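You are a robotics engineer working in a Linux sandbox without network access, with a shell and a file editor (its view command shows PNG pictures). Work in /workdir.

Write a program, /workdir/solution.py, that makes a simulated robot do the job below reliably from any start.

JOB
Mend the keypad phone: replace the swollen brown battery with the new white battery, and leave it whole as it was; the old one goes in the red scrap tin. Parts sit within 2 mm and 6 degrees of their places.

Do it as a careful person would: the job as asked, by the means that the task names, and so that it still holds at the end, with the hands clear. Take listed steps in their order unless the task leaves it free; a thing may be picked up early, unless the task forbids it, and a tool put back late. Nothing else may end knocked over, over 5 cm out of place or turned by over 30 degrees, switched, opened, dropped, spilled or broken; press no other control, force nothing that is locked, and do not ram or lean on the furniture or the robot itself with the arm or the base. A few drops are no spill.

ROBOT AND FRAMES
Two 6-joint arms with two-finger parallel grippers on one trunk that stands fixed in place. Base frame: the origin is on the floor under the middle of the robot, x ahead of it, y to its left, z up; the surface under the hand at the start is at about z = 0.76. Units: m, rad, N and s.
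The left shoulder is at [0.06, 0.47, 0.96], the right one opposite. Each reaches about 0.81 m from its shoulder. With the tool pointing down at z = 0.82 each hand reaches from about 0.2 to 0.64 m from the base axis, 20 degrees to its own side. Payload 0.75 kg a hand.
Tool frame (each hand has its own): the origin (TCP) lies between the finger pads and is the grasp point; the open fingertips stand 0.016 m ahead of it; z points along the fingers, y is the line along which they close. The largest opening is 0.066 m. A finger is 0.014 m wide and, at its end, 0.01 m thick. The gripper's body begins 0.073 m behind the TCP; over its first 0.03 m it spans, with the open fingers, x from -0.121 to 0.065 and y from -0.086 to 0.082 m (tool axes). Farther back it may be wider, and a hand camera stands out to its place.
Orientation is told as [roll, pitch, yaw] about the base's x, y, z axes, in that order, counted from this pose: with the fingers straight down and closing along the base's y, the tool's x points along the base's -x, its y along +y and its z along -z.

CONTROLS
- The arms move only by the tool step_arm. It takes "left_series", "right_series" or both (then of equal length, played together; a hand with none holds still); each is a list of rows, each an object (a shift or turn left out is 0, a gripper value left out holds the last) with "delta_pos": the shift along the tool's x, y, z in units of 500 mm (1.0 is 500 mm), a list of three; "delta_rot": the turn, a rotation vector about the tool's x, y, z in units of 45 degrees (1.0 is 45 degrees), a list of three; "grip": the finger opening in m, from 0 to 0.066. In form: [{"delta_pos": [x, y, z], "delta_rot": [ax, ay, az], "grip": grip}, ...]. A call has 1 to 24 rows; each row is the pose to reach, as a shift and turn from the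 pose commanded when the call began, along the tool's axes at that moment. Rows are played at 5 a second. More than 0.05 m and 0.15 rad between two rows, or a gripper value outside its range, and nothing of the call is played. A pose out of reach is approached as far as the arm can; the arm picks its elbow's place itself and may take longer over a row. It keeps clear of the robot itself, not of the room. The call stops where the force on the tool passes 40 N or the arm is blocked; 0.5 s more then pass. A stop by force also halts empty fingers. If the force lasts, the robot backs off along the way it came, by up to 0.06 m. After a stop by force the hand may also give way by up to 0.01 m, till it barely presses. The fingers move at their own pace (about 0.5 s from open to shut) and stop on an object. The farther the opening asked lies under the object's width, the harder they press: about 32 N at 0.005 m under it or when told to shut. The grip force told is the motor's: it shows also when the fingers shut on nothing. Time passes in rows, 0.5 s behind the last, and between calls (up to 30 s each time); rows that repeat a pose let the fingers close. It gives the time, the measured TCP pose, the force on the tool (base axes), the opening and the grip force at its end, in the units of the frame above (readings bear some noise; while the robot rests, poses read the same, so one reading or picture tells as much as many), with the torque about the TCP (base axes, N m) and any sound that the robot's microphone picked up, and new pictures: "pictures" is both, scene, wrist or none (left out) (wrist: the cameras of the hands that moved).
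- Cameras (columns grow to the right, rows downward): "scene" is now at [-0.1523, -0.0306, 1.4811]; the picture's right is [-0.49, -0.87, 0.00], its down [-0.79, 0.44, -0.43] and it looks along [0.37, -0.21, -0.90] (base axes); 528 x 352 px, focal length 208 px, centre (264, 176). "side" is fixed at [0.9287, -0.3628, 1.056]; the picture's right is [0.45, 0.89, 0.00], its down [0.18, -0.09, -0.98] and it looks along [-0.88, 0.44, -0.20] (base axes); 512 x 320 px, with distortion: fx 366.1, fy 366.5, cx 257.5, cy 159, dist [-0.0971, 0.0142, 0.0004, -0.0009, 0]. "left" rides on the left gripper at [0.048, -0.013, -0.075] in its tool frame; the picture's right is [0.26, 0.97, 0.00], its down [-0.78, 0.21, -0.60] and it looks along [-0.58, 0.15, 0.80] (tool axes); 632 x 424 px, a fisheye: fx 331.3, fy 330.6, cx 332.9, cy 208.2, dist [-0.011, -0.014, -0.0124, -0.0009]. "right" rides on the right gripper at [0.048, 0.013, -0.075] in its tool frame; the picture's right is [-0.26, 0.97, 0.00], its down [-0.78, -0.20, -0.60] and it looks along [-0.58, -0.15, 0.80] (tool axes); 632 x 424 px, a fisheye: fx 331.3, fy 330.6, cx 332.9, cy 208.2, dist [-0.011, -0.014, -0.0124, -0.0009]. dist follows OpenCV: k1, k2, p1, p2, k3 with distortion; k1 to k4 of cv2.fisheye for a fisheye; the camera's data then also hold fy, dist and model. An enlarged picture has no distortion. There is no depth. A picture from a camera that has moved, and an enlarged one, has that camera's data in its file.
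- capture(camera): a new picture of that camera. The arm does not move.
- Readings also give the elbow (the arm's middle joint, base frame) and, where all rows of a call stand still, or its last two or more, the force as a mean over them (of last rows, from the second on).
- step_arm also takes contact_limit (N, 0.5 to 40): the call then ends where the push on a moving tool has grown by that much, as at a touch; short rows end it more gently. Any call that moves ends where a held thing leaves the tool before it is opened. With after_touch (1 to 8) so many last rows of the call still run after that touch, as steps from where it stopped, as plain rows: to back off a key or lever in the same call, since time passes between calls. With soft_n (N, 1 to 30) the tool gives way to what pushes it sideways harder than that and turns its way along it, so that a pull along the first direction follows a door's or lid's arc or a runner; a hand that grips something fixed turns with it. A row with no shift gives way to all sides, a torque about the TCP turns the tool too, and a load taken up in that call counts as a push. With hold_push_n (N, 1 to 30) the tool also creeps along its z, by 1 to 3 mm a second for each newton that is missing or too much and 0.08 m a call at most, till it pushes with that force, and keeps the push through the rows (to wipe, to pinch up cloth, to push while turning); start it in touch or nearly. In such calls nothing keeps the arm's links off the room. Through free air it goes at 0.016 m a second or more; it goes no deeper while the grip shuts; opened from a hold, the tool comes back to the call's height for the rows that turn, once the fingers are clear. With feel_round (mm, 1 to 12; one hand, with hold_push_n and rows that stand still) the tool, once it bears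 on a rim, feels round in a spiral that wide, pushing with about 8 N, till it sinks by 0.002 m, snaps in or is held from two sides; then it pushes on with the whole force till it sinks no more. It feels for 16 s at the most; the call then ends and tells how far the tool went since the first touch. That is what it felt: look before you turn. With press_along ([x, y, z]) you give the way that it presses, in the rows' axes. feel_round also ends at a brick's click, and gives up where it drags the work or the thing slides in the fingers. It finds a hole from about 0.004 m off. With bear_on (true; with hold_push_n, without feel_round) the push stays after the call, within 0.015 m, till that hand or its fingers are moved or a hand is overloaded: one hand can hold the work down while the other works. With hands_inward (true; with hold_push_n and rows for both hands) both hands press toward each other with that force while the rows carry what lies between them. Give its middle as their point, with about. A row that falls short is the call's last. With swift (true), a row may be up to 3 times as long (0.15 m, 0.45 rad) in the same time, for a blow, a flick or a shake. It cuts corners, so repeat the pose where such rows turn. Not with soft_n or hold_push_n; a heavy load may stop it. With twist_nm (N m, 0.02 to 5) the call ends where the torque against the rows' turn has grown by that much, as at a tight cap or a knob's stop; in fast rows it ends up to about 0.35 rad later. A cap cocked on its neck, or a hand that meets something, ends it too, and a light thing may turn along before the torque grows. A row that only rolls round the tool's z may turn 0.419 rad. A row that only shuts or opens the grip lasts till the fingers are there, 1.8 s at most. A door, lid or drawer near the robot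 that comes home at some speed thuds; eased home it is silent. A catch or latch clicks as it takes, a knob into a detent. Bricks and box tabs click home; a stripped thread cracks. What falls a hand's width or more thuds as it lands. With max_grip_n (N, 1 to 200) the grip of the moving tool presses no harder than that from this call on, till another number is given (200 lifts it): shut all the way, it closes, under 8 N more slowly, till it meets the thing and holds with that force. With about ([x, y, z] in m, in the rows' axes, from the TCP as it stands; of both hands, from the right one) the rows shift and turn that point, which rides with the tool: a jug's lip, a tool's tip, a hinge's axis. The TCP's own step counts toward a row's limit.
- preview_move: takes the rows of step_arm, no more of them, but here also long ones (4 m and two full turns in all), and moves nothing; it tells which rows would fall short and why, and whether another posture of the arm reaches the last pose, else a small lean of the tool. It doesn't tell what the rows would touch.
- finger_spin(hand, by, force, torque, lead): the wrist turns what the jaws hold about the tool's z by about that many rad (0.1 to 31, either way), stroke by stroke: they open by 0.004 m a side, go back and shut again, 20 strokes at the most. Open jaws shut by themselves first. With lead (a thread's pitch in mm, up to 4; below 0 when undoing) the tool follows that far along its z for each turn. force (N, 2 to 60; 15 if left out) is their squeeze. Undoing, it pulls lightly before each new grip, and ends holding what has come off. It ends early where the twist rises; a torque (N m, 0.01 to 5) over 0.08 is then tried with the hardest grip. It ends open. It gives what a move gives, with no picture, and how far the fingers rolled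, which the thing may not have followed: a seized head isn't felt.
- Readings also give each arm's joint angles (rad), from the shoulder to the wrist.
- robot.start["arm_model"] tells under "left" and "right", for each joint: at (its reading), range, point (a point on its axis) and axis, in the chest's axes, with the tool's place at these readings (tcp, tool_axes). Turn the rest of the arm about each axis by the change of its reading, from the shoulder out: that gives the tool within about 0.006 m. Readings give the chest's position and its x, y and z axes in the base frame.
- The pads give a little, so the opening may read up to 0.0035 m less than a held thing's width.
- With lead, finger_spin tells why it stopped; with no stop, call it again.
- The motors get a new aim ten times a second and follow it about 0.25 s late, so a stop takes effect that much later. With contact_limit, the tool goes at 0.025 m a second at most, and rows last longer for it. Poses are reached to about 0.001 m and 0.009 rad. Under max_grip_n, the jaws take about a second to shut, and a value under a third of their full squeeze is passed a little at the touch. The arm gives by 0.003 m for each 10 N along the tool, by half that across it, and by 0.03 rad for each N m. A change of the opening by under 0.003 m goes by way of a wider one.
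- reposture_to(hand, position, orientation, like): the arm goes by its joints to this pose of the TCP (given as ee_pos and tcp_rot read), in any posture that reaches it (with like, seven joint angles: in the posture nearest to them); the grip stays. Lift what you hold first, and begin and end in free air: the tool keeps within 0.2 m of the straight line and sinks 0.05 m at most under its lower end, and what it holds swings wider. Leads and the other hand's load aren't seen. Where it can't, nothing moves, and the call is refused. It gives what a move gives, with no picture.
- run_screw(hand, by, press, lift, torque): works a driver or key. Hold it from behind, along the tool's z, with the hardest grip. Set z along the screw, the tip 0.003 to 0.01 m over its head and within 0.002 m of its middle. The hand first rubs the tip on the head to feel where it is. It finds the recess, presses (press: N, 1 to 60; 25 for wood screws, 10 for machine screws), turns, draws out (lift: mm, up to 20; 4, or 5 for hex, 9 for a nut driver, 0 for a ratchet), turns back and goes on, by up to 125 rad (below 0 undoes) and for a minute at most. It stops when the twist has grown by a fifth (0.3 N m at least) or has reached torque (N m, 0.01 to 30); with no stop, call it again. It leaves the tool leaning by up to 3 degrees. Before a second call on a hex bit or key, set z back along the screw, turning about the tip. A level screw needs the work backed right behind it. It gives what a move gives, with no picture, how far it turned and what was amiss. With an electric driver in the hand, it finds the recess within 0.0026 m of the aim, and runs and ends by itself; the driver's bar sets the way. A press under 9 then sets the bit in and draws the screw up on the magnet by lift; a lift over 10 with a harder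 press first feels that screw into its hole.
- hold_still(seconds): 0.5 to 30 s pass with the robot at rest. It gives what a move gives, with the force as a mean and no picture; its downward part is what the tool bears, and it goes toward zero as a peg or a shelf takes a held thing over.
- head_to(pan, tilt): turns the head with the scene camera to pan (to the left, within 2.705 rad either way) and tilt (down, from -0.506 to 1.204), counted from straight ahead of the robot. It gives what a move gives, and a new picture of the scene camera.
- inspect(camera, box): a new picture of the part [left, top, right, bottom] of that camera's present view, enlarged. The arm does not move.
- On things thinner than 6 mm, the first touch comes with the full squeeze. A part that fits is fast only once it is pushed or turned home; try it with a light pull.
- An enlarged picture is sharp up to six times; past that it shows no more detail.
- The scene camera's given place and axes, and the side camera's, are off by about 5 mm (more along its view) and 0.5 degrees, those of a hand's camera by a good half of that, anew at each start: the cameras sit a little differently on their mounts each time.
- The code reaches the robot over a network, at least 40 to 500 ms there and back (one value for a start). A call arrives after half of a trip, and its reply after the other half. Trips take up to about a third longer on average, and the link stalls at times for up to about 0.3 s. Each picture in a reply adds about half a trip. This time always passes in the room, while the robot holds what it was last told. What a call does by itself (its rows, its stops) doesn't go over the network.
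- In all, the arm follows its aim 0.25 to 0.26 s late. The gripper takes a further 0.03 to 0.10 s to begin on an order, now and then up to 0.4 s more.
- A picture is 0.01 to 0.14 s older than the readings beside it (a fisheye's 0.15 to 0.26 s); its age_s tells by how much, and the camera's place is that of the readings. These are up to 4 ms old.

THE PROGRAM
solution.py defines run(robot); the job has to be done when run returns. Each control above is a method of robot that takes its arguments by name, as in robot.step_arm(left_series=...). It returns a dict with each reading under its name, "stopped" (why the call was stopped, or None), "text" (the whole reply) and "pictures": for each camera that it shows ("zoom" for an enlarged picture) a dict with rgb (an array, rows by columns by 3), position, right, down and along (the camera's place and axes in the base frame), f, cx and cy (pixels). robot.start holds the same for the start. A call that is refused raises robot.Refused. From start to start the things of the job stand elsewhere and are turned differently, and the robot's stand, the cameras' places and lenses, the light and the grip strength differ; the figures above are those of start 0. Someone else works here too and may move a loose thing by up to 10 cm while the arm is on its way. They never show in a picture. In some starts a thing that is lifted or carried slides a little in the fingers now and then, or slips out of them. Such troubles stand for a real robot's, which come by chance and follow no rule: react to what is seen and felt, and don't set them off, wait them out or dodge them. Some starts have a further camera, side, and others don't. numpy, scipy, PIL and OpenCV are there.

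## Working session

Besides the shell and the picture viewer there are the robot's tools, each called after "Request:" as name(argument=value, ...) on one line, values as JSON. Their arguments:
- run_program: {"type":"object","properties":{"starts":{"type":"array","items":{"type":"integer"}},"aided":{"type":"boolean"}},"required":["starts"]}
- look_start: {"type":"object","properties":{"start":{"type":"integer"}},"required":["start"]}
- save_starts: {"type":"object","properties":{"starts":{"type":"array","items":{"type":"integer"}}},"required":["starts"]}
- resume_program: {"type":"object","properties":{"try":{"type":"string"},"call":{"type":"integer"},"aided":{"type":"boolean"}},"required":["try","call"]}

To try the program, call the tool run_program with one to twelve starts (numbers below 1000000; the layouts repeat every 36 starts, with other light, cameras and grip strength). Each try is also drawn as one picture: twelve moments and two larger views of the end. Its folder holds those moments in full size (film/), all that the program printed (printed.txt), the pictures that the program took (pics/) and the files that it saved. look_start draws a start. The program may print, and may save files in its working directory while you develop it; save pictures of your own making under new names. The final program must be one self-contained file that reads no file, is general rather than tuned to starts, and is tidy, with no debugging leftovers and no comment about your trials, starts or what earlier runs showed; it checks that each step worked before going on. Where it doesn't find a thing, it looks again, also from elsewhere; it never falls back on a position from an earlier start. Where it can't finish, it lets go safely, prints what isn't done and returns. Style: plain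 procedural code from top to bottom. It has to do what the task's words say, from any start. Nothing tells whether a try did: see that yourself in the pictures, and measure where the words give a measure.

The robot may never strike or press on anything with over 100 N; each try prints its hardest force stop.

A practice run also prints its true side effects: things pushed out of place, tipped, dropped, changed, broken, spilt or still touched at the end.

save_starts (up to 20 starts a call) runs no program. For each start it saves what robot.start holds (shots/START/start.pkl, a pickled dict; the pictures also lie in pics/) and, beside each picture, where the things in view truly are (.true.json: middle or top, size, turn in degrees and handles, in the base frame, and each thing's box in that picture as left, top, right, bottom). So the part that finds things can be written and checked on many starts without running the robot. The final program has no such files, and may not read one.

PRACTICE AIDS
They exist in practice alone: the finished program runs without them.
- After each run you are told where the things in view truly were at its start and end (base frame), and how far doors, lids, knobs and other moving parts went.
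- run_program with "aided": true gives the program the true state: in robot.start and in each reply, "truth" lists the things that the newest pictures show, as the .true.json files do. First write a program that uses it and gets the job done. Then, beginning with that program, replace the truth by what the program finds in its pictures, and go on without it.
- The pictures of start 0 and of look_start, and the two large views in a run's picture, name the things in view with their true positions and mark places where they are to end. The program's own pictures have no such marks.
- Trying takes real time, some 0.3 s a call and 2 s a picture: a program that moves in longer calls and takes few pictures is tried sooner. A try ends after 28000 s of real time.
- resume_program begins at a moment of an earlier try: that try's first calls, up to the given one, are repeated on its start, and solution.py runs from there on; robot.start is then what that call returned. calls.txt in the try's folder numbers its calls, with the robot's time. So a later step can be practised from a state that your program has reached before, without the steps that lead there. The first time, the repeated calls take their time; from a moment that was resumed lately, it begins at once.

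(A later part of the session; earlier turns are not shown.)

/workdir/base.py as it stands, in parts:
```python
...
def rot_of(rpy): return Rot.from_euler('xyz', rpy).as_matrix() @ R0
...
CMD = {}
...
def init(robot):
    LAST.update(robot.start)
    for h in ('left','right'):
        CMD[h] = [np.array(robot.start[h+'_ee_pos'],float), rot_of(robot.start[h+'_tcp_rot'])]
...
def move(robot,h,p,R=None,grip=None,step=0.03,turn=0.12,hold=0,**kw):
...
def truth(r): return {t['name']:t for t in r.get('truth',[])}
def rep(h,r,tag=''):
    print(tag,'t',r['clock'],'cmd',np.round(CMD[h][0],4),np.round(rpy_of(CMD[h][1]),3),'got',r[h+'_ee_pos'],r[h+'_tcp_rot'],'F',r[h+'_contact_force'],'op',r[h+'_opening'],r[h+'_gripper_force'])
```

Request:
run_program(starts=[0], aided=true)

```text
start 0: the program ran to its end; ended at 23 s after 17 calls; force stops 0; side effects: none; picture: runs/004_start0/film.png
truly, at the start (base frame, m): black keypad phone middle [0.432, -0.051, 0.768], turned -119.0 degrees; new white battery middle [0.302, -0.066, 0.763], turned 111.0 degrees; teal battery cover middle [0.415, -0.042, 0.772], turned -119.0 degrees; tin top [0.342, -0.183, 0.764], turned -106.0 degrees; red scrap tin middle [0.342, -0.183, 0.774], turned -106.0 degrees; battery rest middle [0.295, 0.046, 0.766], turned -96.0 degrees; power bank button middle [0.614, -0.145, 0.779], slid to -0.0 (shut 0.0, open 0.002); charging board middle [0.55, -0.01, 0.763], turned -86.0 degrees; cordless soldering iron middle [0.692, -0.215, 0.786], turned 0.0 degrees; red opened phone middle [0.535, 0.32, 0.764], turned -90.0 degrees; soldering iron rest middle [0.674, -0.215, 0.774], turned 0.0 degrees; wireless power bank middle [0.695, -0.12, 0.769], turned -90.0 degrees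; charger power button middle [0.677, -0.032, 0.785], slid to -0.0 (shut 0.0, open 0.002); hot plate dial middle [0.685, 0.172, 0.788], turned to -50.0 degrees (shut -50.0, open 50.0)
truly, at the end (base frame, m): black keypad phone middle [0.432, -0.051, 0.768], turned -119.0 degrees; new white battery middle [0.302, -0.066, 0.763], turned 111.0 degrees; teal battery cover middle [0.415, -0.042, 0.772], turned -119.0 degrees; tin top [0.342, -0.183, 0.764], turned -106.0 degrees; red scrap tin middle [0.342, -0.183, 0.774], turned -106.0 degrees; battery rest middle [0.295, 0.046, 0.766], turned -96.0 degrees; charging board middle [0.55, -0.01, 0.763], turned -86.0 degrees; power bank button middle [0.614, -0.145, 0.779], slid to -0.0 (shut 0.0, open 0.002); soldering iron power button middle [0.625, -0.215, 0.796], slid to -0.0 (shut 0.0, open 0.002); red opened phone middle [0.535, 0.32, 0.764], turned -90.0 degrees; cordless soldering iron middle [0.692, -0.215, 0.786], turned 0.0 degrees; soldering iron rest middle [0.674, -0.215, 0.774], turned 0.0 degrees; wireless power bank middle [0.695, -0.12, 0.769], turned -90.0 degrees; charger power button middle [0.677, -0.032, 0.785], slid to -0.0 (shut 0.0, open 0.002); hot plate power button middle [0.693, 0.298, 0.791], slid to -0.0 (shut 0.0, open 0.002)
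truly, parts that move: power bank button slides from 0 (shut) to 2 (open) mm: -0 at the start, -0 to -0 on the way, -0 at the end; charger power button slides from 0 (shut) to 2 (open) mm: -0 at the start, -0 to -0 on the way, -0 at the end; hot plate dial turns from -50 (shut) to 50 (open) degrees: -50 at the start, -50 to -50 on the way, -50 at the end; hot plate power button slides from 0 (shut) to 2 (open) mm: -0 at the start, -0 to -0 on the way, -0 at the end; soldering iron power button slides from 0 (shut) to 2 (open) mm: -0 at the start, -0 to -0 on the way, -0 at the end; charger lid turns from 0 (shut) to 105 (open) degrees: -0 at the start, -0 to -0 on the way, -0 at the end
214] [0. 0. 0.] got [0.2524, -0.0595, 0.8083] [-0.022, 0.006, 0.001] F [2.1, 5.4, -3.1] op 0.0658 0.0
{'position': array([ 0.2058, -0.0445,  0.8836]), 'right': array([ 0.2554,  0.9665, -0.0231]), 'down': array([ 0.7788, -0.1916,  0.5973]), 'along': array([ 0.5729, -0.1705, -0.8017]), 'f': 691.4, 'cx': 310.3, 'cy': 311.0, 'age_s': 0.22} (632, 632, 3)
new white battery t 12.8 cmd [ 0.2862 -0.0528  0.8457] [-0.   0.5 -0. ] got [0.2871, -0.0545, 0.848] [-0.001, 0.49, 0.004] F [-7.1, -9.3, 0.6] op 0.0658 0.1
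{'position': array([ 0.2792, -0.042 ,  0.9366]), 'right': array([ 0.2234,  0.9672, -0.1205]), 'down': array([ 0.966 , -0.2031,  0.1602]), 'along': array([ 0.1305, -0.1521, -0.9797]), 'f': 691.4, 'cx': 310.3, 'cy': 311.0, 'age_s': 0.217} (632, 632, 3)
battery rest t 15.2 cmd [0.2463 0.058  0.8244] [0. 0. 0.] got [0.2496, 0.0539, 0.8243] [-0.004, -0.002, -0.002] F [-4.4, -12.9, 0.8] op 0.0658 0.1
{'position': array([0.1994, 0.0688, 0.9006]), 'right': array([ 0.2587,  0.966 , -0.0045]), 'down': array([ 0.7743, -0.2046,  0.5988]), 'along': array([ 0.5774, -0.1584, -0.8008]), 'f': 691.4, 'cx': 310.3, 'cy': 311.0, 'age_s': 0.227} (632, 632, 3)
battery rest t 17.2 cmd [0.2792 0.0592 0.8487] [-0.   0.5 -0. ] got [0.2734, 0.0574, 0.8446] [0.003, 0.389, 0.001] F [-3.4, -6.5, 0.6] op 0.0658 0.0
{'position': array([0.2567, 0.0702, 0.9323]), 'right': array([ 0.2361,  0.9671, -0.0945]), 'down': array([ 0.9441, -0.2053,  0.2579]), 'along': array([ 0.23  , -0.1501, -0.9615]), 'f': 691.4, 'cx': 310.3, 'cy': 311.0, 'age_s': 0.216} (632, 632, 3)
red scrap tin t 20.4 cmd [ 0.2933 -0.171   0.8324] [0. 0. 0.] got [0.2852, -0.1724, 0.8223] [-0.011, -0.095, 0.006] F [4.0, 7.3, -2.5] op 0.0658 0.1
{'position': array([ 0.2295, -0.1587,  0.8923]), 'right': array([0.2516, 0.9677, 0.0144]), 'down': array([ 0.7159, -0.1962,  0.6701]), 'along': array([ 0.6512, -0.1583, -0.7422]), 'f': 691.4, 'cx': 310.3, 'cy': 311.0, 'age_s': 0.214} (632, 632, 3)
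red scrap tin t 22.9 cmd [ 0.3262 -0.1698  0.8567] [-0.   0.5 -0. ] got [0.3165, -0.1706, 0.8579] [0.005, 0.39, 0.003] F [-6.6, -6.0, 0.0] op 0.0658 0.1
{'position': array([ 0.2995, -0.1582,  0.9473]), 'right': array([ 0.236 ,  0.9673, -0.0929]), 'down': array([ 0.9443, -0.2057,  0.2568]), 'along': array([ 0.2294, -0.1483, -0.962 ]), 'f': 691.4, 'cx': 310.3, 'cy': 311.0, 'age_s': 0.224} (632, 632, 3)
2.09 times; it has an f, cx and cy of its own
dict_keys(['stopped', 'text', '2.09 times; it has an f, cx and cy of its own', 'truth', 'pictures'])
```

```bash
cd /workdir; ls -R runs/004_start0 | head -80; head -c 7000 runs/004_start0/printed.txt; cat runs/004_start0/calls.txt | cut -c1-200
```

```text
runs/004_start0:
calls.txt
film
film.png
pics
printed.txt
solution.py

runs/004_start0/film:
00_0s.png
01_0s.png
02_5s.png
03_5s.png
04_11s.png
05_11s.png
06_17s.png
07_17s.png
08_23s.png
09_23s.png
10_23s.png
11_23s.png

runs/004_start0/pics:
000_left.json
000_left.png
000_right.json
000_right.png
000_scene.json
000_scene.png
000_side.json
000_side.png
002_right.json
002_right.png
004_zoom.json
004_zoom.png
005_right.json
005_right.png
006_zoom.json
006_zoom.png
007_right.json
007_right.png
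008_zoom.json
008_zoom.png
010_right.json
010_right.png
011_zoom.json
011_zoom.png
012_right.json
012_right.png
013_zoom.json
013_zoom.png
014_right.json
014_right.png
016_zoom.json
016_zoom.png
017_right.json
017_right.png
018_zoom.json
018_zoom.png
019_right.json
019_right.png
021_zoom.json
021_zoom.png
dict_keys(['stopped', 'text', 'clock', 'left_ee_pos', 'left_tcp_rot', 'left_contact_force', 'left_ft_torque', 'left_opening', 'left_gripper_force', 'left_joint angles', 'left_elbow', 'right_ee_pos', 'right_tcp_rot', 'right_contact_force', 'right_ft_torque', 'right_opening', 'right_gripper_force', 'right_joint angles', 'right_elbow', 'chest position', 'chest axes', 'head pan, tilt', 'truth', 'pictures', 'arm_model'])
{'left': {'at': [0.91612, 0.3454, 0.0, 1.16693, 0.00192, 1.64201, 0.91473], 'range': [[-3.05433, 3.05433], [-1.81514, 1.22173], [0.0, 0.0], [0.03491, 3.10669], [-3.05433, 3.05433], [-1.8326, 2.19911], [-3.05433, 3.05433]], 'point': [[0.06, 0.47, -0.0481], [0.06, 0.47, 0.0], [0.06, 0.47, 0.0], [0.156, 0.345, 0.2621], [0.2776, 0.1866, 0.2738], [0.3383, 0.1074, 0.2796], [0.3374, 0.1084, 0.1749]], 'axis': [[0.0, 0.0, -1.0], [0.7932, 0.6089, 0.0], [0.0, 0.0, 0.0], [0.7932, 0.6089, 0.0], [-0.6079, 0.7919, -0.0584], [0.7933, 0.6088, -0.0018], [0.0093, -0.009, 0.9999]], 'slides': [False, False, False, False, False, False, False], 'tcp': [0.3366, 0.1092, 0.0799], 'tool_axes': [[-1.0, 0.0007, 0.0085], [0.0008, 1.0, 0.009], [-0.0085, 0.009, -0.9999]]}, 'right': {'at': [0.72309, 0.18727, 0.0, 1.40464, -0.00017, 1.56329, 0.72134], 'range': [[-3.05433, 3.05433], [-1.81514, 1.22173], [0.0, 0.0], [0.03491, 3.10669], [-3.05433, 3.05433], [-1.8326, 2.19911], [-3.05433, 3.05433]], 'point': [[0.06, -0.47, -0.048], [0.06, -0.47, 0.0], [0.06, -0.47, 0.0], [0.1457, -0.3943, 0.2837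], [0.2957, -0.262, 0.2795], [0.3706, -0.1959, 0.2773], [0.3696, -0.1968, 0.1726]], 'axis': [[0.0, 0.0, 1.0], [-0.6617, 0.7497, 0.0], [0.0, 0.0, 0.0], [-0.6617, 0.7497, 0.0], [0.7496, 0.6616, -0.0211], [-0.6617, 0.7497, -0.0002], [-0.01, -0.0091, -0.9999]], 'slides': [False, False, False, False, False, False, False], 'tcp': [0.3687, -0.1977, 0.0776], 'tool_axes': [[-1.0, -0.001, 0.0092], [-0.001, 1.0, -0.0091], [-0.0092, -0.0091, -0.9999]]}}
clock: 2.2
left_ee_pos: [0.3296, 0.3002, 1.0362]
left_tcp_rot: [0.014, 0.025, -0.003]
left_contact_force: [6.4, -4.5, 3.6]
left_ft_torque: [0.17, 0.1, -0.02]
left_opening: 0.066
left_gripper_force: 0.2
left_joint angles: [0.557, -0.112, 0.0, 1.778, 0.002, 1.503, 0.555]
left_elbow: [0.083, 0.456, 1.265]
right_ee_pos: [0.3682, -0.1977, 1.0383]
right_tcp_rot: [-0.009, 0.009, 0.003]
right_contact_force: [-0.4, -0.5, 0.3]
right_ft_torque: [0.12, -0.04, -0.01]
right_opening: 0.0658
right_gripper_force: 0.0
right_joint angles: [0.723, 0.187, 0.0, 1.405, 0.0, 1.564, 0.721]
right_elbow: [0.1466, -0.3952, 1.2437]
left joints allow a turn about the tool's z of: [3.491, -2.443]
chest position: [0.0006, 0.0002, 0.9596]
chest axes: [[1.0, 0.0, 0.0], [0.0, 1.0, 0.0], [0.0, 0.0, 1.0]]
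head pan, tilt: [-0.51, 1.129]
black keypad phone t 5.2 cmd [ 0.3952 -0.0169  0.8264] [ 0.     0.    -0.506] got [0.3976, -0.0185, 0.8294] [0.001, -0.006, -0.504] F [-9.0, -12.0, 1.0] op 0.0658 0.1
{'position': array([0.3612, 0.0171, 0.9033]), 'right': array([0.6898, 0.724 , 0.0043]), 'down': array([ 0.5779, -0.5541,  0.5992]), 'along': array([ 0.4362, -0.4109, -0.8006]), 'f': 691.4, 'cx': 310.3, 'cy': 311.0, 'age_s': 0.226} (632, 632, 3)
black keypad phone t 7.7 cmd [ 0.4246 -0.0318  0.8507] [-0.     0.5   -0.506] got [0.4257, -0.0301, 0.8509] [0.006, 0.494, -0.505] F [-14.2, -10.9, -0.4] op 0.0658 0.0
{'position': array([ 0.4257, -0.0165,  0.9409]), 'right': array([ 0.666 ,  0.7366, -0.1174]), 'down': array([ 0.7448, -0.6485,  0.1566]), 'along': array([ 0.0392, -0.1918, -0.9806]), 'f': 691.4, 'cx': 310.3, 'cy': 311.0, 'age_s': 0.21} (632, 632, 3)
new white battery t 10.3 cmd [ 0.2533 -0.054   0.8214] [0. 0. 0.] got [0.2524, -0.0595, 0.8083] [-0.022, 0.006, 0.001] F [2.1, 5.4, -3.1] op 0.0658 0.0
{'position': array([ 0.2058, -0.0445,  0.8836]), 'right': array([ 0.2554,  0.9665, -0.0231]), 'down': array([ 0.7788, -0.1916,  0.5973]), 'along': array([ 0.5729, -0.1705, -0.8017]), 'f': 691.4, 'cx': 310.3, 'cy': 311.0, 'age_s': 0.22} (632, 632, 3)
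new white battery t 12.8 cmd [ 0.2862 -0.0528  0.8457] [-0.   0.5 -0. ] got [0.2871, -0.0545, 0.848] [-0.001, 0.49, 0.004] F [-7.1, -9.3, 0.6] op 0.0658 0.1
{'position': array([ 0.2792, -0.042 ,  0.9366]), 'right': array([ 0.2234,  0.9672, -0.1205]), 'down': array([ 0.966 , -0.2031,  0.1602]), 'along': array([ 0.1305, -0.1521, -0.9797]), 'f': 691.4, 'cx': 310.3, 'cy': 311.0, 'age_s': 0.217} (632, 632, 3)
battery rest t 15.2 cmd [0.2463 0.058  0.8244] [0. 0. 0.] got [0.2496, 0.0539, 0.8243] [-0.004, -0.002, -0.002] F [-4.4, -12.9, 0.8] op 0.0658 0.1
{'position': array([0.1994, 0.0688, 0.9006]), 'right': array([ 0.2587,  0.966 , -0.0045]), 'down': array([ 0.7743, -0.2046,  0.5988]), 'along': array([ 0.5774, -0.1584, -0.8008]), 'f': 691.4, 'cx': 310.3, 'cy': 311.0, 'age_s': 0.227} (632, 632, 3)
battery rest t 17.2 cmd [0.2792 0.0592 0.8487] [-0.   0.5 -0. ] got [0.2734, 0.0574, 0.8446] [0.003, 0.389, 0.001] F [-3.4, -6.5, 0.6] op 0.0658 0.0
{'position': array([0.2567, 0.0702, 0.9323]), 'right': array([ 0.2361,  0.9671, -0.0945]), 'down': array([ 0.9441, -0.2053,  0.2579]), 'along': array([ 0.23  , -0.1501, -0.9615]), 'f': 691.4, 'cx': 310.3, 'cy': 311.0, 'age_s': 0.216} (632, 632, 3)
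red scrap tin t 20.4 cmd [ 0.2933 -0.171   0.8324] [0. 0. 0.] got [0.2852, -0.1724, 0.8223] [-0.011, -0.095, 0.006] F [4.0, 7.3, -2.5] op 0.0658 0.1
{'position': array([ 0.2295, -0.1587,  0.8923]), 'right': array([0.2516, 0.9677, 0.0144]), 'down': array([ 0.7159, -0.1962,  0.6701]), 'along': array([ 0.6512, -0.1583, -0.7422]), 'f': 691.4, 'cx': 310.3, 'cy': 311.0, 'age_s': 0.214} (632, 632, 3)
red scrap tin t 22.9 cmd [ 0.3262 -0.1698  0.8567] [-0.   0.5 -0. ] got [0.3165, -0.1706, 0.8579] [0.005, 0.39, 0.003] F [-6.6, -6.0, 0.0] op 0.0658 0.1
{'position': array([ 0.2995, -0.1582,  0.9473]), 'right': array([ 0.236 ,  0.9673, -0.0929]), 'down': array([ 0.9443, -0.2057,  0.2568]), 'along': array([ 0.2294, -0.1483, -0.962 ]), 'f': 691.4, 'cx': 310.3, 'cy': 311.0, 'age_s': 0.224} (632, 632, 3)
2.09 times; it has an f, cx and cy of its own
dict_keys(['stopped', 'text', '2.09 times; it has an f, cx and cy of its own', 'truth', 'pictures'])
1 2.2 s step_arm
2 5.2 s step_arm
3 5.5 s inspect
4 7.7 s step_arm
5 8.0 s inspect
6 10.3 s step_arm
7 10.6 s inspect
8 12.8 s step_arm
9 13.0 s inspect
10 15.2 s step_arm
11 15.4 s inspect
12 17.2 s step_arm
13 17.5 s inspect
14 20.4 s step_arm
15 20.7 s inspect
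16 22.9 s step_arm
17 23.1 s inspect
```

View /workdir/runs/004_start0/film.png

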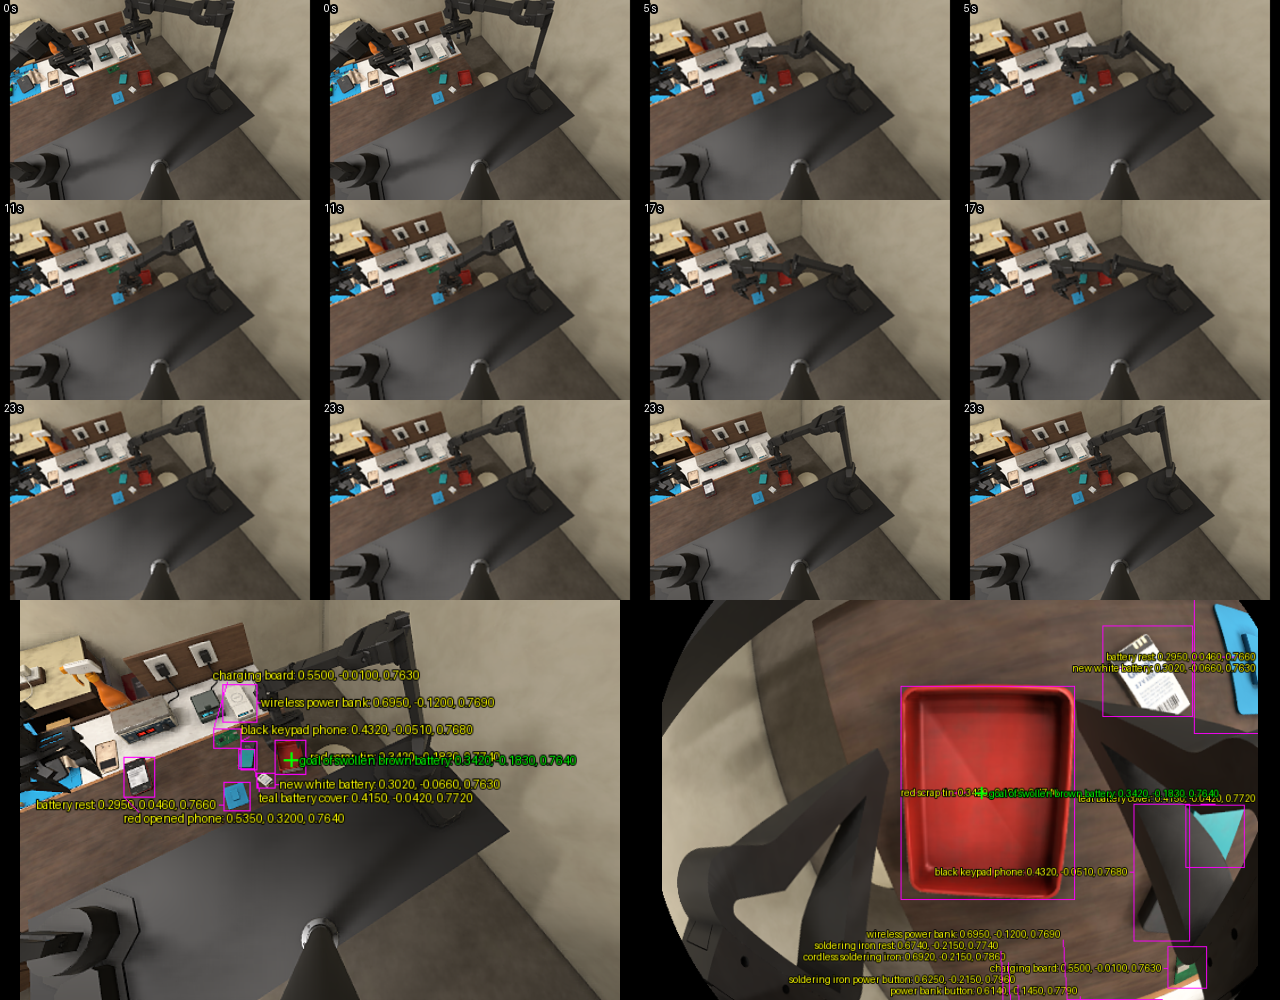

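```bash
cd /workdir; cat > mont.py <<'E'
import sys,cv2,numpy as np,glob,os
def mont(files,out,cols=2,scale=1.0):
    ims=[]
    for f in files:
        im=cv2.imread(f) if isinstance(f,str) else f
        if scale!=1: im=cv2.resize(im,None,fx=scale,fy=scale,interpolation=cv2.INTER_AREA if scale<1 else cv2.INTER_CUBIC)
        im=im.copy()
        if isinstance(f,str): cv2.putText(im,os.path.basename(f)[:-4],(3,14),0,0.45,(0,255,255),1)
        ims.append(im)
    H=max(i.shape[0] for i in ims);W=max(i.shape[1] for i in ims)
    rows=(len(ims)+cols-1)//cols
    m=np.zeros((rows*H,cols*W,3),np.uint8)
    for k,i in enumerate(ims): m[k//cols*H:k//cols*H+i.shape[0],k%cols*W:k%cols*W+i.shape[1]]=i
    cv2.imwrite(out,m)
if __name__=='__main__':
    mont(sys.argv[3:],'pics/m.png',int(sys.argv[1]),float(sys.argv[2]))
E
P=runs/004_start0/pics; python3 mont.py 2 1 $P/002_right.png $P/005_right.png $P/004_zoom.png $P/006_zoom.png $P/011_zoom.png $P/013_zoom.png
```

```text
(no output)
```

View /workdir/pics/m.png

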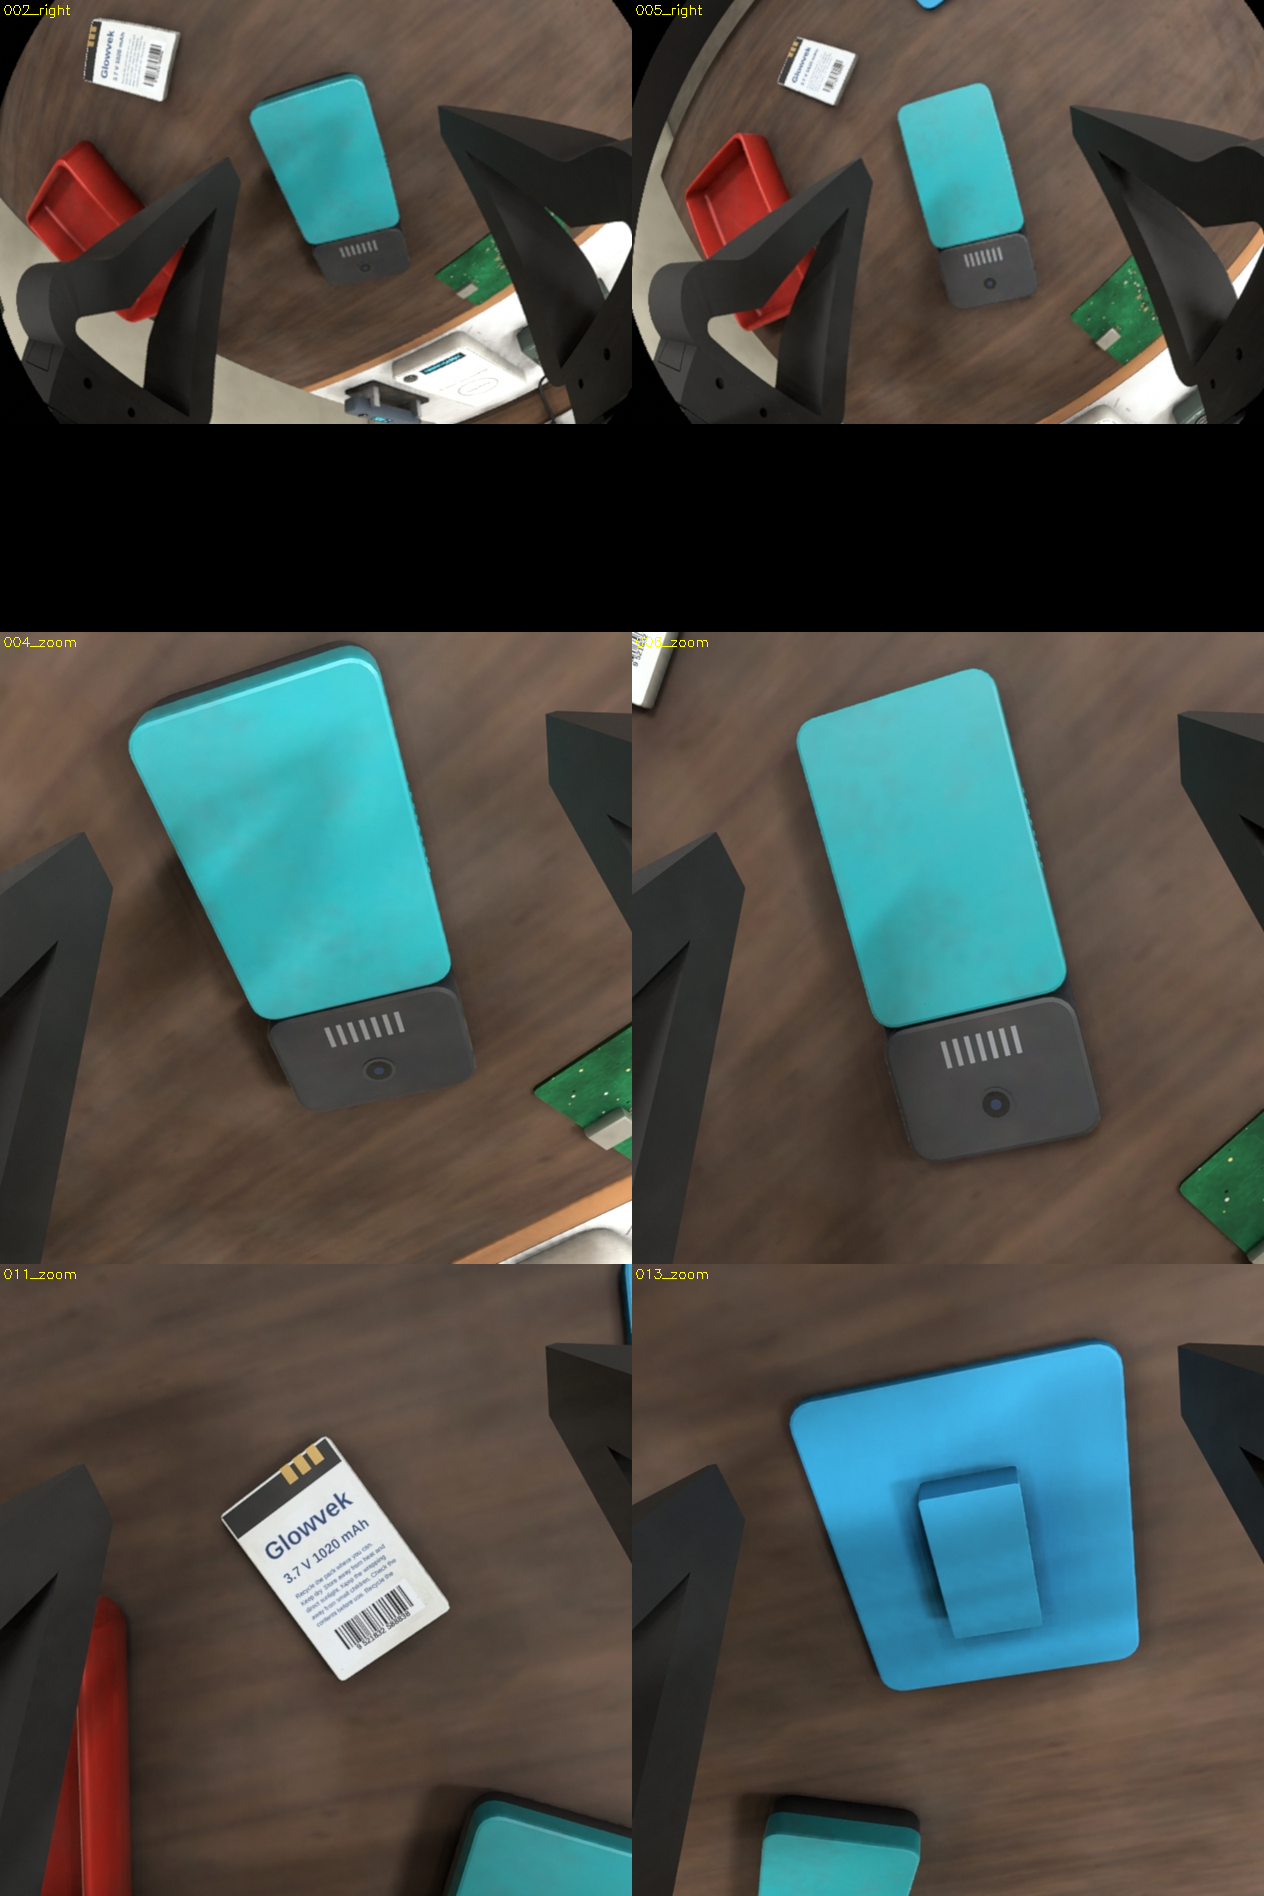

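```bash
cd /workdir; cat >> base.py <<'E'
KEEP=('clock','left_','right_','chest','head pan')
def extra(r): return ' | '.join(l for l in r['text'].split('\n') if not l.startswith(KEEP))
def project(pic,P):
    d=np.atleast_2d(P)-pic['position']; x=d@pic['right']; y=d@pic['down']; z=d@pic['along']
    if pic.get('model')=='fisheye':
        r=np.hypot(x,y)+1e-12; th=np.arctan2(r,z); k=pic['dist']; t2=th*th
        td=th*(1+t2*(k[0]+t2*(k[1]+t2*(k[2]+t2*k[3])))); a=x/r*td;b=y/r*td
    else:
        a=x/z;b=y/z
        if pic.get('model')=='radial':
            k=pic['dist'];r2=a*a+b*b;g=1+k[0]*r2+k[1]*r2*r2; a=a*g;b=b*g
    return np.stack([pic['cx']+pic['f']*a,pic['cy']+pic.get('fy',pic['f'])*b],1)
def zoom_at(robot,cam,pic,P,half):
    u,v=project(pic,P)[0]
    H,W=pic['rgb'].shape[:2]
    return robot.inspect(camera=cam,box=[int(max(0,u-half)),int(max(0,v-half)),int(min(W,u+half)),int(min(H,v+half))])
E
cat > e2.py <<'E'
def run(robot):
    init(robot)
    T=truth(robot.start)
    ph=np.array(T['black keypad phone']['centre']); yaw=np.radians(T['black keypad phone']['yaw']+90)
    zoom_at(robot,'side',robot.start['pictures']['side'],ph,40)
    r=move(robot,'left',[0.33,0.30,1.04])
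    h='right'
    c=ph
    for pitch,dist,yw in [(-0.45,0.07,yaw),(-0.45,0.07,yaw+1.57),(-0.45,0.07,yaw+0.8)]:
        R=rot_of([0,pitch,yw])
        cam=np.array([0.048,0.013,-0.075]); al=np.array([-0.58,-0.15,0.8])
        p=c-R@(cam+al*(0.075+dist)*1.15)
        p[2]=max(p[2],0.81)
        r=move(robot,h,p+[0,0,0.04],R);print(extra(r))
        r=move(robot,h,p,R,hold=2,pictures='wrist'); rep(h,r);print(extra(r))
        zoom_at(robot,h,r['pictures'][h],c,90)
        r=move(robot,h,p+[0,0,0.04],R);print(extra(r))
E
cat base.py e2.py > solution.py
```

```text
(no output)
```

Request:
run_program(starts=[0], aided=true)

```text
start 0: the program ran to its end; ended at 19 s after 14 calls; force stops 0; side effects: none; picture: runs/005_start0/film.png
truly, at the start (base frame, m): black keypad phone middle [0.432, -0.051, 0.768], turned -119.0 degrees; new white battery middle [0.302, -0.066, 0.763], turned 111.0 degrees; teal battery cover middle [0.415, -0.042, 0.772], turned -119.0 degrees; tin top [0.342, -0.183, 0.764], turned -106.0 degrees; red scrap tin middle [0.342, -0.183, 0.774], turned -106.0 degrees; battery rest middle [0.295, 0.046, 0.766], turned -96.0 degrees; power bank button middle [0.614, -0.145, 0.779], slid to -0.0 (shut 0.0, open 0.002); charging board middle [0.55, -0.01, 0.763], turned -86.0 degrees; cordless soldering iron middle [0.692, -0.215, 0.786], turned 0.0 degrees; red opened phone middle [0.535, 0.32, 0.764], turned -90.0 degrees; soldering iron rest middle [0.674, -0.215, 0.774], turned 0.0 degrees; wireless power bank middle [0.695, -0.12, 0.769], turned -90.0 degrees; charger power button middle [0.677, -0.032, 0.785], slid to -0.0 (shut 0.0, open 0.002); hot plate dial middle [0.685, 0.172, 0.788], turned to -50.0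 degrees (shut -50.0, open 50.0)
truly, at the end (base frame, m): black keypad phone middle [0.432, -0.051, 0.768], turned -119.0 degrees; new white battery middle [0.302, -0.066, 0.763], turned 111.0 degrees; teal battery cover middle [0.415, -0.042, 0.772], turned -119.0 degrees; tin top [0.342, -0.183, 0.764], turned -106.0 degrees; red scrap tin middle [0.342, -0.183, 0.774], turned -106.0 degrees; battery rest middle [0.295, 0.046, 0.766], turned -96.0 degrees; charging board middle [0.55, -0.01, 0.763], turned -86.0 degrees; power bank button middle [0.614, -0.145, 0.779], slid to -0.0 (shut 0.0, open 0.002); charger power button middle [0.677, -0.032, 0.785], slid to -0.0 (shut 0.0, open 0.002); cordless soldering iron middle [0.692, -0.215, 0.786], turned 0.0 degrees; wireless power bank middle [0.695, -0.12, 0.769], turned -90.0 degrees; red opened phone middle [0.535, 0.32, 0.764], turned -90.0 degrees; soldering iron rest middle [0.674, -0.215, 0.774], turned 0.0 degrees; battery charger middle [0.725, 0.0, 0.774], turned -90.0 degrees; charger lid middle [0.737, 0.001, 0.793], turned to -0.0 degrees (shut 0.0, open 105.0); hot plate dial middle [0.685, 0.172, 0.788], turned to -50.0 degrees (shut -50.0, open 50.0)
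truly, parts that move: power bank button slides from 0 (shut) to 2 (open) mm: -0 at the start, -0 to -0 on the way, -0 at the end; charger power button slides from 0 (shut) to 2 (open) mm: -0 at the start, -0 to -0 on the way, -0 at the end; hot plate dial turns from -50 (shut) to 50 (open) degrees: -50 at the start, -50 to -50 on the way, -50 at the end; hot plate power button slides from 0 (shut) to 2 (open) mm: -0 at the start, -0 to -0 on the way, -0 at the end; charger lid turns from 0 (shut) to 105 (open) degrees: -0 at the start, -0 to -0 on the way, -0 at the end; soldering iron power button slides from 0 (shut) to 2 (open) mm: -0 at the start, -0 to -0 on the way, -0 at the end
right joints allow a turn about the tool's z of: [1.222, -4.712]
 t 6.5 cmd [ 0.3772 -0.0069  0.81  ] [ 0.    -0.45  -0.506] got [0.3802, -0.0038, 0.8169] [0.014, -0.449, -0.513] F [1.3, 2.9, 3.6] op 0.0658 0.1
right joints allow a turn about the tool's z of: [1.222, -4.712]
right joints allow a turn about the tool's z of: [1.222, -4.712]
right joints allow a turn about the tool's z of: [3.491, -2.618]
 t 12.9 cmd [ 0.3879 -0.1057  0.81  ] [ 0.    -0.45   1.064] got [0.391, -0.1036, 0.8162] [-0.005, -0.464, 1.066] F [1.5, 2.1, 3.3] op 0.0658 0.0
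right joints allow a turn about the tool's z of: [3.491, -2.443]
right joints allow a turn about the tool's z of: [3.491, -2.618]
right joints allow a turn about the tool's z of: [1.92, -4.014]
 t 17.9 cmd [ 0.3622 -0.0596  0.81  ] [ 0.    -0.45   0.294] got [0.3665, -0.0592, 0.8167] [0.003, -0.464, 0.29] F [0.7, 1.1, 2.8] op 0.0658 0.1
right joints allow a turn about the tool's z of: [1.92, -4.189]
right joints allow a turn about the tool's z of: [1.92, -4.014]
```

```bash
cd /workdir; P=runs/005_start0/pics; python3 mont.py 2 1 $P/*zoom.png
```

```text
(no output)
```

View /workdir/pics/m.png

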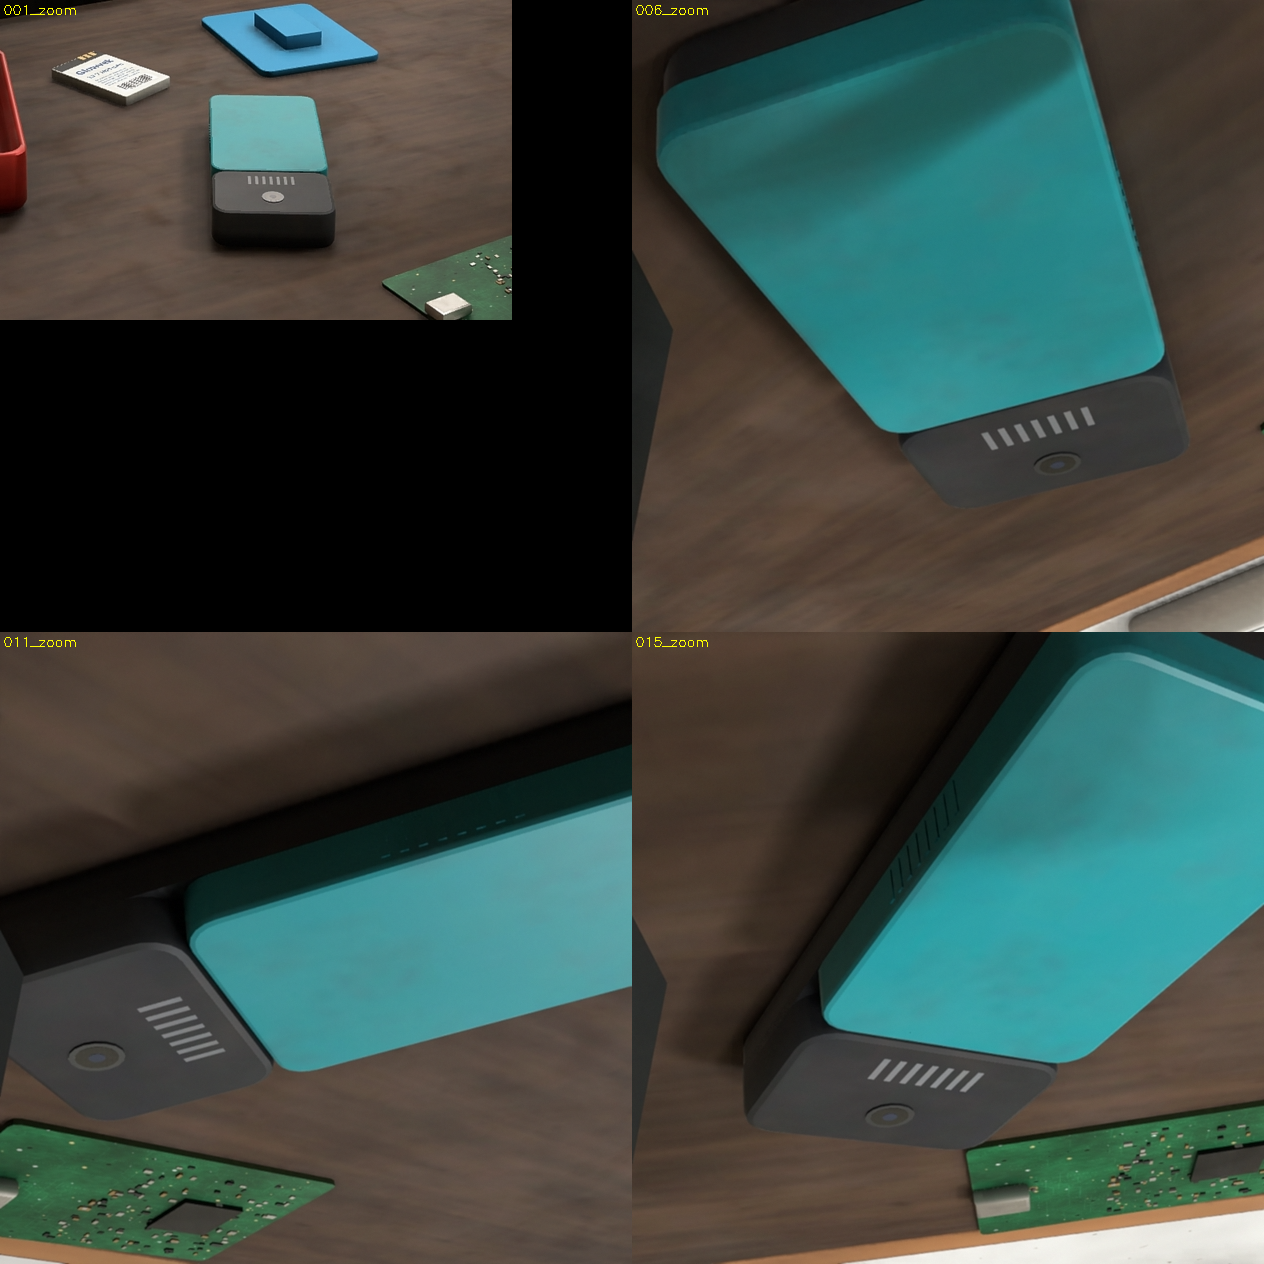

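```bash
cd /workdir; cat >> base.py <<'E'
LOG=[]
class Rec:
    def __init__(s,robot): s.r=robot; s.start=robot.start; s.Refused=robot.Refused; LOG.append(('start',{},robot.start,{}))
    def __getattr__(s,n):
        f=getattr(s.r,n)
        def g(**k):
            c={h:[v[0].copy(),v[1].copy()] for h,v in CMD.items()}
            o=f(**k); LOG.append((n,k,o,c)); return o
        return g
def dump(): pickle.dump(LOG,open('log.pkl','wb'))
E
cat > e3.py <<'E'
def run(robot):
    robot=Rec(robot)
    init(robot)
    T=truth(robot.start)
    ph=np.array(T['teal battery cover']['centre']); yaw=np.radians(T['black keypad phone']['yaw']+90)
    r=move(robot,'left',[0.33,0.30,1.04])
    h='right'
    R=rot_of([0,0,yaw])
    r=move(robot,h,ph+[0,0,0.09],R)
    for g in [0.066,0.04,0.02,0.0]:
        r=move(robot,h,ph+[0,0,0.06]+R[:,0]*0.03,R,grip=g,hold=4,pictures='wrist'); rep(h,r)
        for s in ([-1,1] if g>0.03 else [0]):
            p=np.array(r[h+'_ee_pos']); Rm=rot_of(r[h+'_tcp_rot'])
            zoom_at(robot,h,r['pictures'][h],p+Rm@np.array([0,s*g/2,0.01]),55)
    r=move(robot,h,ph+[0,0,0.06],R,grip=0.066,hold=4)
    for ax in range(3):
        p0=CMD[h][0].copy()
        for d in [2,4,6,8,10,12,10,8,6,4,2,0,-2,-4,-6,-4,-2,0]:
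            p=p0.copy();p[ax]+=d*0.001
            r=move(robot,h,p,R); rep(h,r); 
    r=robot.hold_still(seconds=5); rep(h,r)
    dump()
E
cat base.py e3.py > solution.py
```

```text
(no output)
```

Request:
run_program(starts=[0], aided=true)

```text
start 0: the program ran to its end; ended at 69 s after 68 calls; force stops 0; side effects: none; picture: runs/006_start0/film.png
truly, at the start (base frame, m): black keypad phone middle [0.432, -0.051, 0.768], turned -119.0 degrees; new white battery middle [0.302, -0.066, 0.763], turned 111.0 degrees; teal battery cover middle [0.415, -0.042, 0.772], turned -119.0 degrees; tin top [0.342, -0.183, 0.764], turned -106.0 degrees; red scrap tin middle [0.342, -0.183, 0.774], turned -106.0 degrees; battery rest middle [0.295, 0.046, 0.766], turned -96.0 degrees; power bank button middle [0.614, -0.145, 0.779], slid to -0.0 (shut 0.0, open 0.002); charging board middle [0.55, -0.01, 0.763], turned -86.0 degrees; cordless soldering iron middle [0.692, -0.215, 0.786], turned 0.0 degrees; red opened phone middle [0.535, 0.32, 0.764], turned -90.0 degrees; soldering iron rest middle [0.674, -0.215, 0.774], turned 0.0 degrees; wireless power bank middle [0.695, -0.12, 0.769], turned -90.0 degrees; charger power button middle [0.677, -0.032, 0.785], slid to -0.0 (shut 0.0, open 0.002); hot plate dial middle [0.685, 0.172, 0.788], turned to -50.0 degrees (shut -50.0, open 50.0)
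truly, at the end (base frame, m): black keypad phone middle [0.432, -0.051, 0.768], turned -119.0 degrees; new white battery middle [0.302, -0.066, 0.763], turned 111.0 degrees; teal battery cover middle [0.415, -0.042, 0.772], turned -119.0 degrees; tin top [0.342, -0.183, 0.764], turned -106.0 degrees; charging board middle [0.55, -0.01, 0.763], turned -86.0 degrees; battery rest middle [0.295, 0.046, 0.766], turned -96.0 degrees; red scrap tin middle [0.342, -0.183, 0.774], turned -106.0 degrees; power bank button middle [0.614, -0.145, 0.779], slid to -0.0 (shut 0.0, open 0.002); charger power button middle [0.677, -0.032, 0.785], slid to -0.0 (shut 0.0, open 0.002); soldering iron power button middle [0.625, -0.215, 0.796], slid to -0.0 (shut 0.0, open 0.002); wireless power bank middle [0.695, -0.12, 0.769], turned -90.0 degrees; cordless soldering iron middle [0.692, -0.215, 0.786], turned 0.0 degrees; soldering iron rest middle [0.674, -0.215, 0.774], turned 0.0 degrees; battery charger middle [0.725, 0.0, 0.774], turned -90.0 degrees; charger lid middle [0.737, 0.001, 0.793], turned to -0.0 degrees (shut 0.0, open 105.0); red opened phone middle [0.535, 0.32, 0.764], turned -90.0 degrees
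truly, parts that move: power bank button slides from 0 (shut) to 2 (open) mm: -0 at the start, -0 to -0 on the way, -0 at the end; charger power button slides from 0 (shut) to 2 (open) mm: -0 at the start, -0 to -0 on the way, -0 at the end; hot plate dial turns from -50 (shut) to 50 (open) degrees: -50 at the start, -50 to -50 on the way, -50 at the end; hot plate power button slides from 0 (shut) to 2 (open) mm: -0 at the start, -0 to -0 on the way, -0 at the end; charger lid turns from 0 (shut) to 105 (open) degrees: -0 at the start, -0 to -0 on the way, -0 at the end; soldering iron power button slides from 0 (shut) to 2 (open) mm: -0 at the start, -0 to -0 on the way, -0 at the end
-0.509] F [-3.2, -6.6, -2.7] op 0.0662 0.1
 t 50.0 cmd [ 0.415 -0.042  0.838] [ 0.     0.    -0.506] got [0.416, -0.0464, 0.824] [-0.022, 0.002, -0.509] F [-4.5, -5.3, -2.8] op 0.0662 0.0
 t 50.9 cmd [ 0.415 -0.042  0.84 ] [ 0.     0.    -0.506] got [0.4156, -0.0449, 0.8256] [-0.023, 0.002, -0.509] F [-4.2, -5.5, -3.6] op 0.0662 0.1
 t 51.8 cmd [ 0.415 -0.042  0.842] [ 0.     0.    -0.506] got [0.4156, -0.0458, 0.8269] [-0.023, 0.002, -0.509] F [-4.5, -4.4, -2.8] op 0.0662 0.1
 t 52.7 cmd [ 0.415 -0.042  0.844] [ 0.     0.    -0.506] got [0.4151, -0.0462, 0.8273] [-0.028, 0.003, -0.51] F [0.1, 0.0, -2.5] op 0.0662 0.1
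 t 53.5 cmd [ 0.415 -0.042  0.842] [ 0.     0.    -0.506] got [0.4149, -0.0444, 0.8268] [-0.025, 0.002, -0.511] F [0.7, 1.5, -1.9] op 0.0662 0.1
 t 54.4 cmd [ 0.415 -0.042  0.84 ] [ 0.     0.    -0.506] got [0.4149, -0.0443, 0.827] [-0.025, 0.002, -0.511] F [0.2, 0.4, -1.1] op 0.0662 0.0
 t 55.3 cmd [ 0.415 -0.042  0.838] [ 0.     0.    -0.506] got [0.4135, -0.0446, 0.8286] [-0.023, 0.001, -0.508] F [0.1, 0.7, -0.7] op 0.0662 0.2
 t 56.2 cmd [ 0.415 -0.042  0.836] [ 0.     0.    -0.506] got [0.416, -0.0425, 0.8279] [-0.017, 0.0, -0.51] F [3.9, 4.1, 0.0] op 0.0662 0.1
 t 57.0 cmd [ 0.415 -0.042  0.834] [ 0.     0.    -0.506] got [0.4159, -0.0417, 0.8274] [-0.014, -0.001, -0.509] F [6.1, 5.8, 0.4] op 0.0662 0.0
 t 57.9 cmd [ 0.415 -0.042  0.832] [ 0.     0.    -0.506] got [0.417, -0.0408, 0.8291] [-0.01, -0.001, -0.51] F [5.7, 5.6, 1.5] op 0.0662 0.1
 t 58.8 cmd [ 0.415 -0.042  0.83 ] [ 0.     0.    -0.506] got [0.4161, -0.0422, 0.8258] [-0.01, -0.001, -0.51] F [5.5, 6.6, 0.4] op 0.0662 0.0
 t 59.7 cmd [ 0.415 -0.042  0.828] [ 0.     0.    -0.506] got [0.4166, -0.0428, 0.8253] [-0.008, -0.001, -0.51] F [4.2, 6.2, 1.3] op 0.0662 0.0
 t 60.5 cmd [ 0.415 -0.042  0.826] [ 0.     0.    -0.506] got [0.417, -0.0424, 0.8251] [-0.002, -0.003, -0.509] F [4.9, 5.6, 2.2] op 0.0662 0.0
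 t 61.4 cmd [ 0.415 -0.042  0.828] [ 0.     0.    -0.506] got [0.4169, -0.0426, 0.8248] [-0.002, -0.003, -0.509] F [5.4, 6.3, 0.1] op 0.0662 0.0
 t 62.3 cmd [ 0.415 -0.042  0.83 ] [ 0.     0.    -0.506] got [0.4163, -0.0421, 0.8248] [-0.004, -0.003, -0.509] F [0.2, -0.4, -0.8] op 0.0662 0.0
 t 63.2 cmd [ 0.415 -0.042  0.832] [ 0.     0.    -0.506] got [0.4158, -0.0426, 0.8248] [-0.01, -0.001, -0.51] F [-0.6, -1.2, -0.7] op 0.0662 0.0
 t 68.8 cmd [ 0.415 -0.042  0.832] [ 0.     0.    -0.506] got [0.4156, -0.0426, 0.8248] [-0.01, -0.001, -0.51] F [0.5, 0.3, -1.1] op 0.0662 0.0
```

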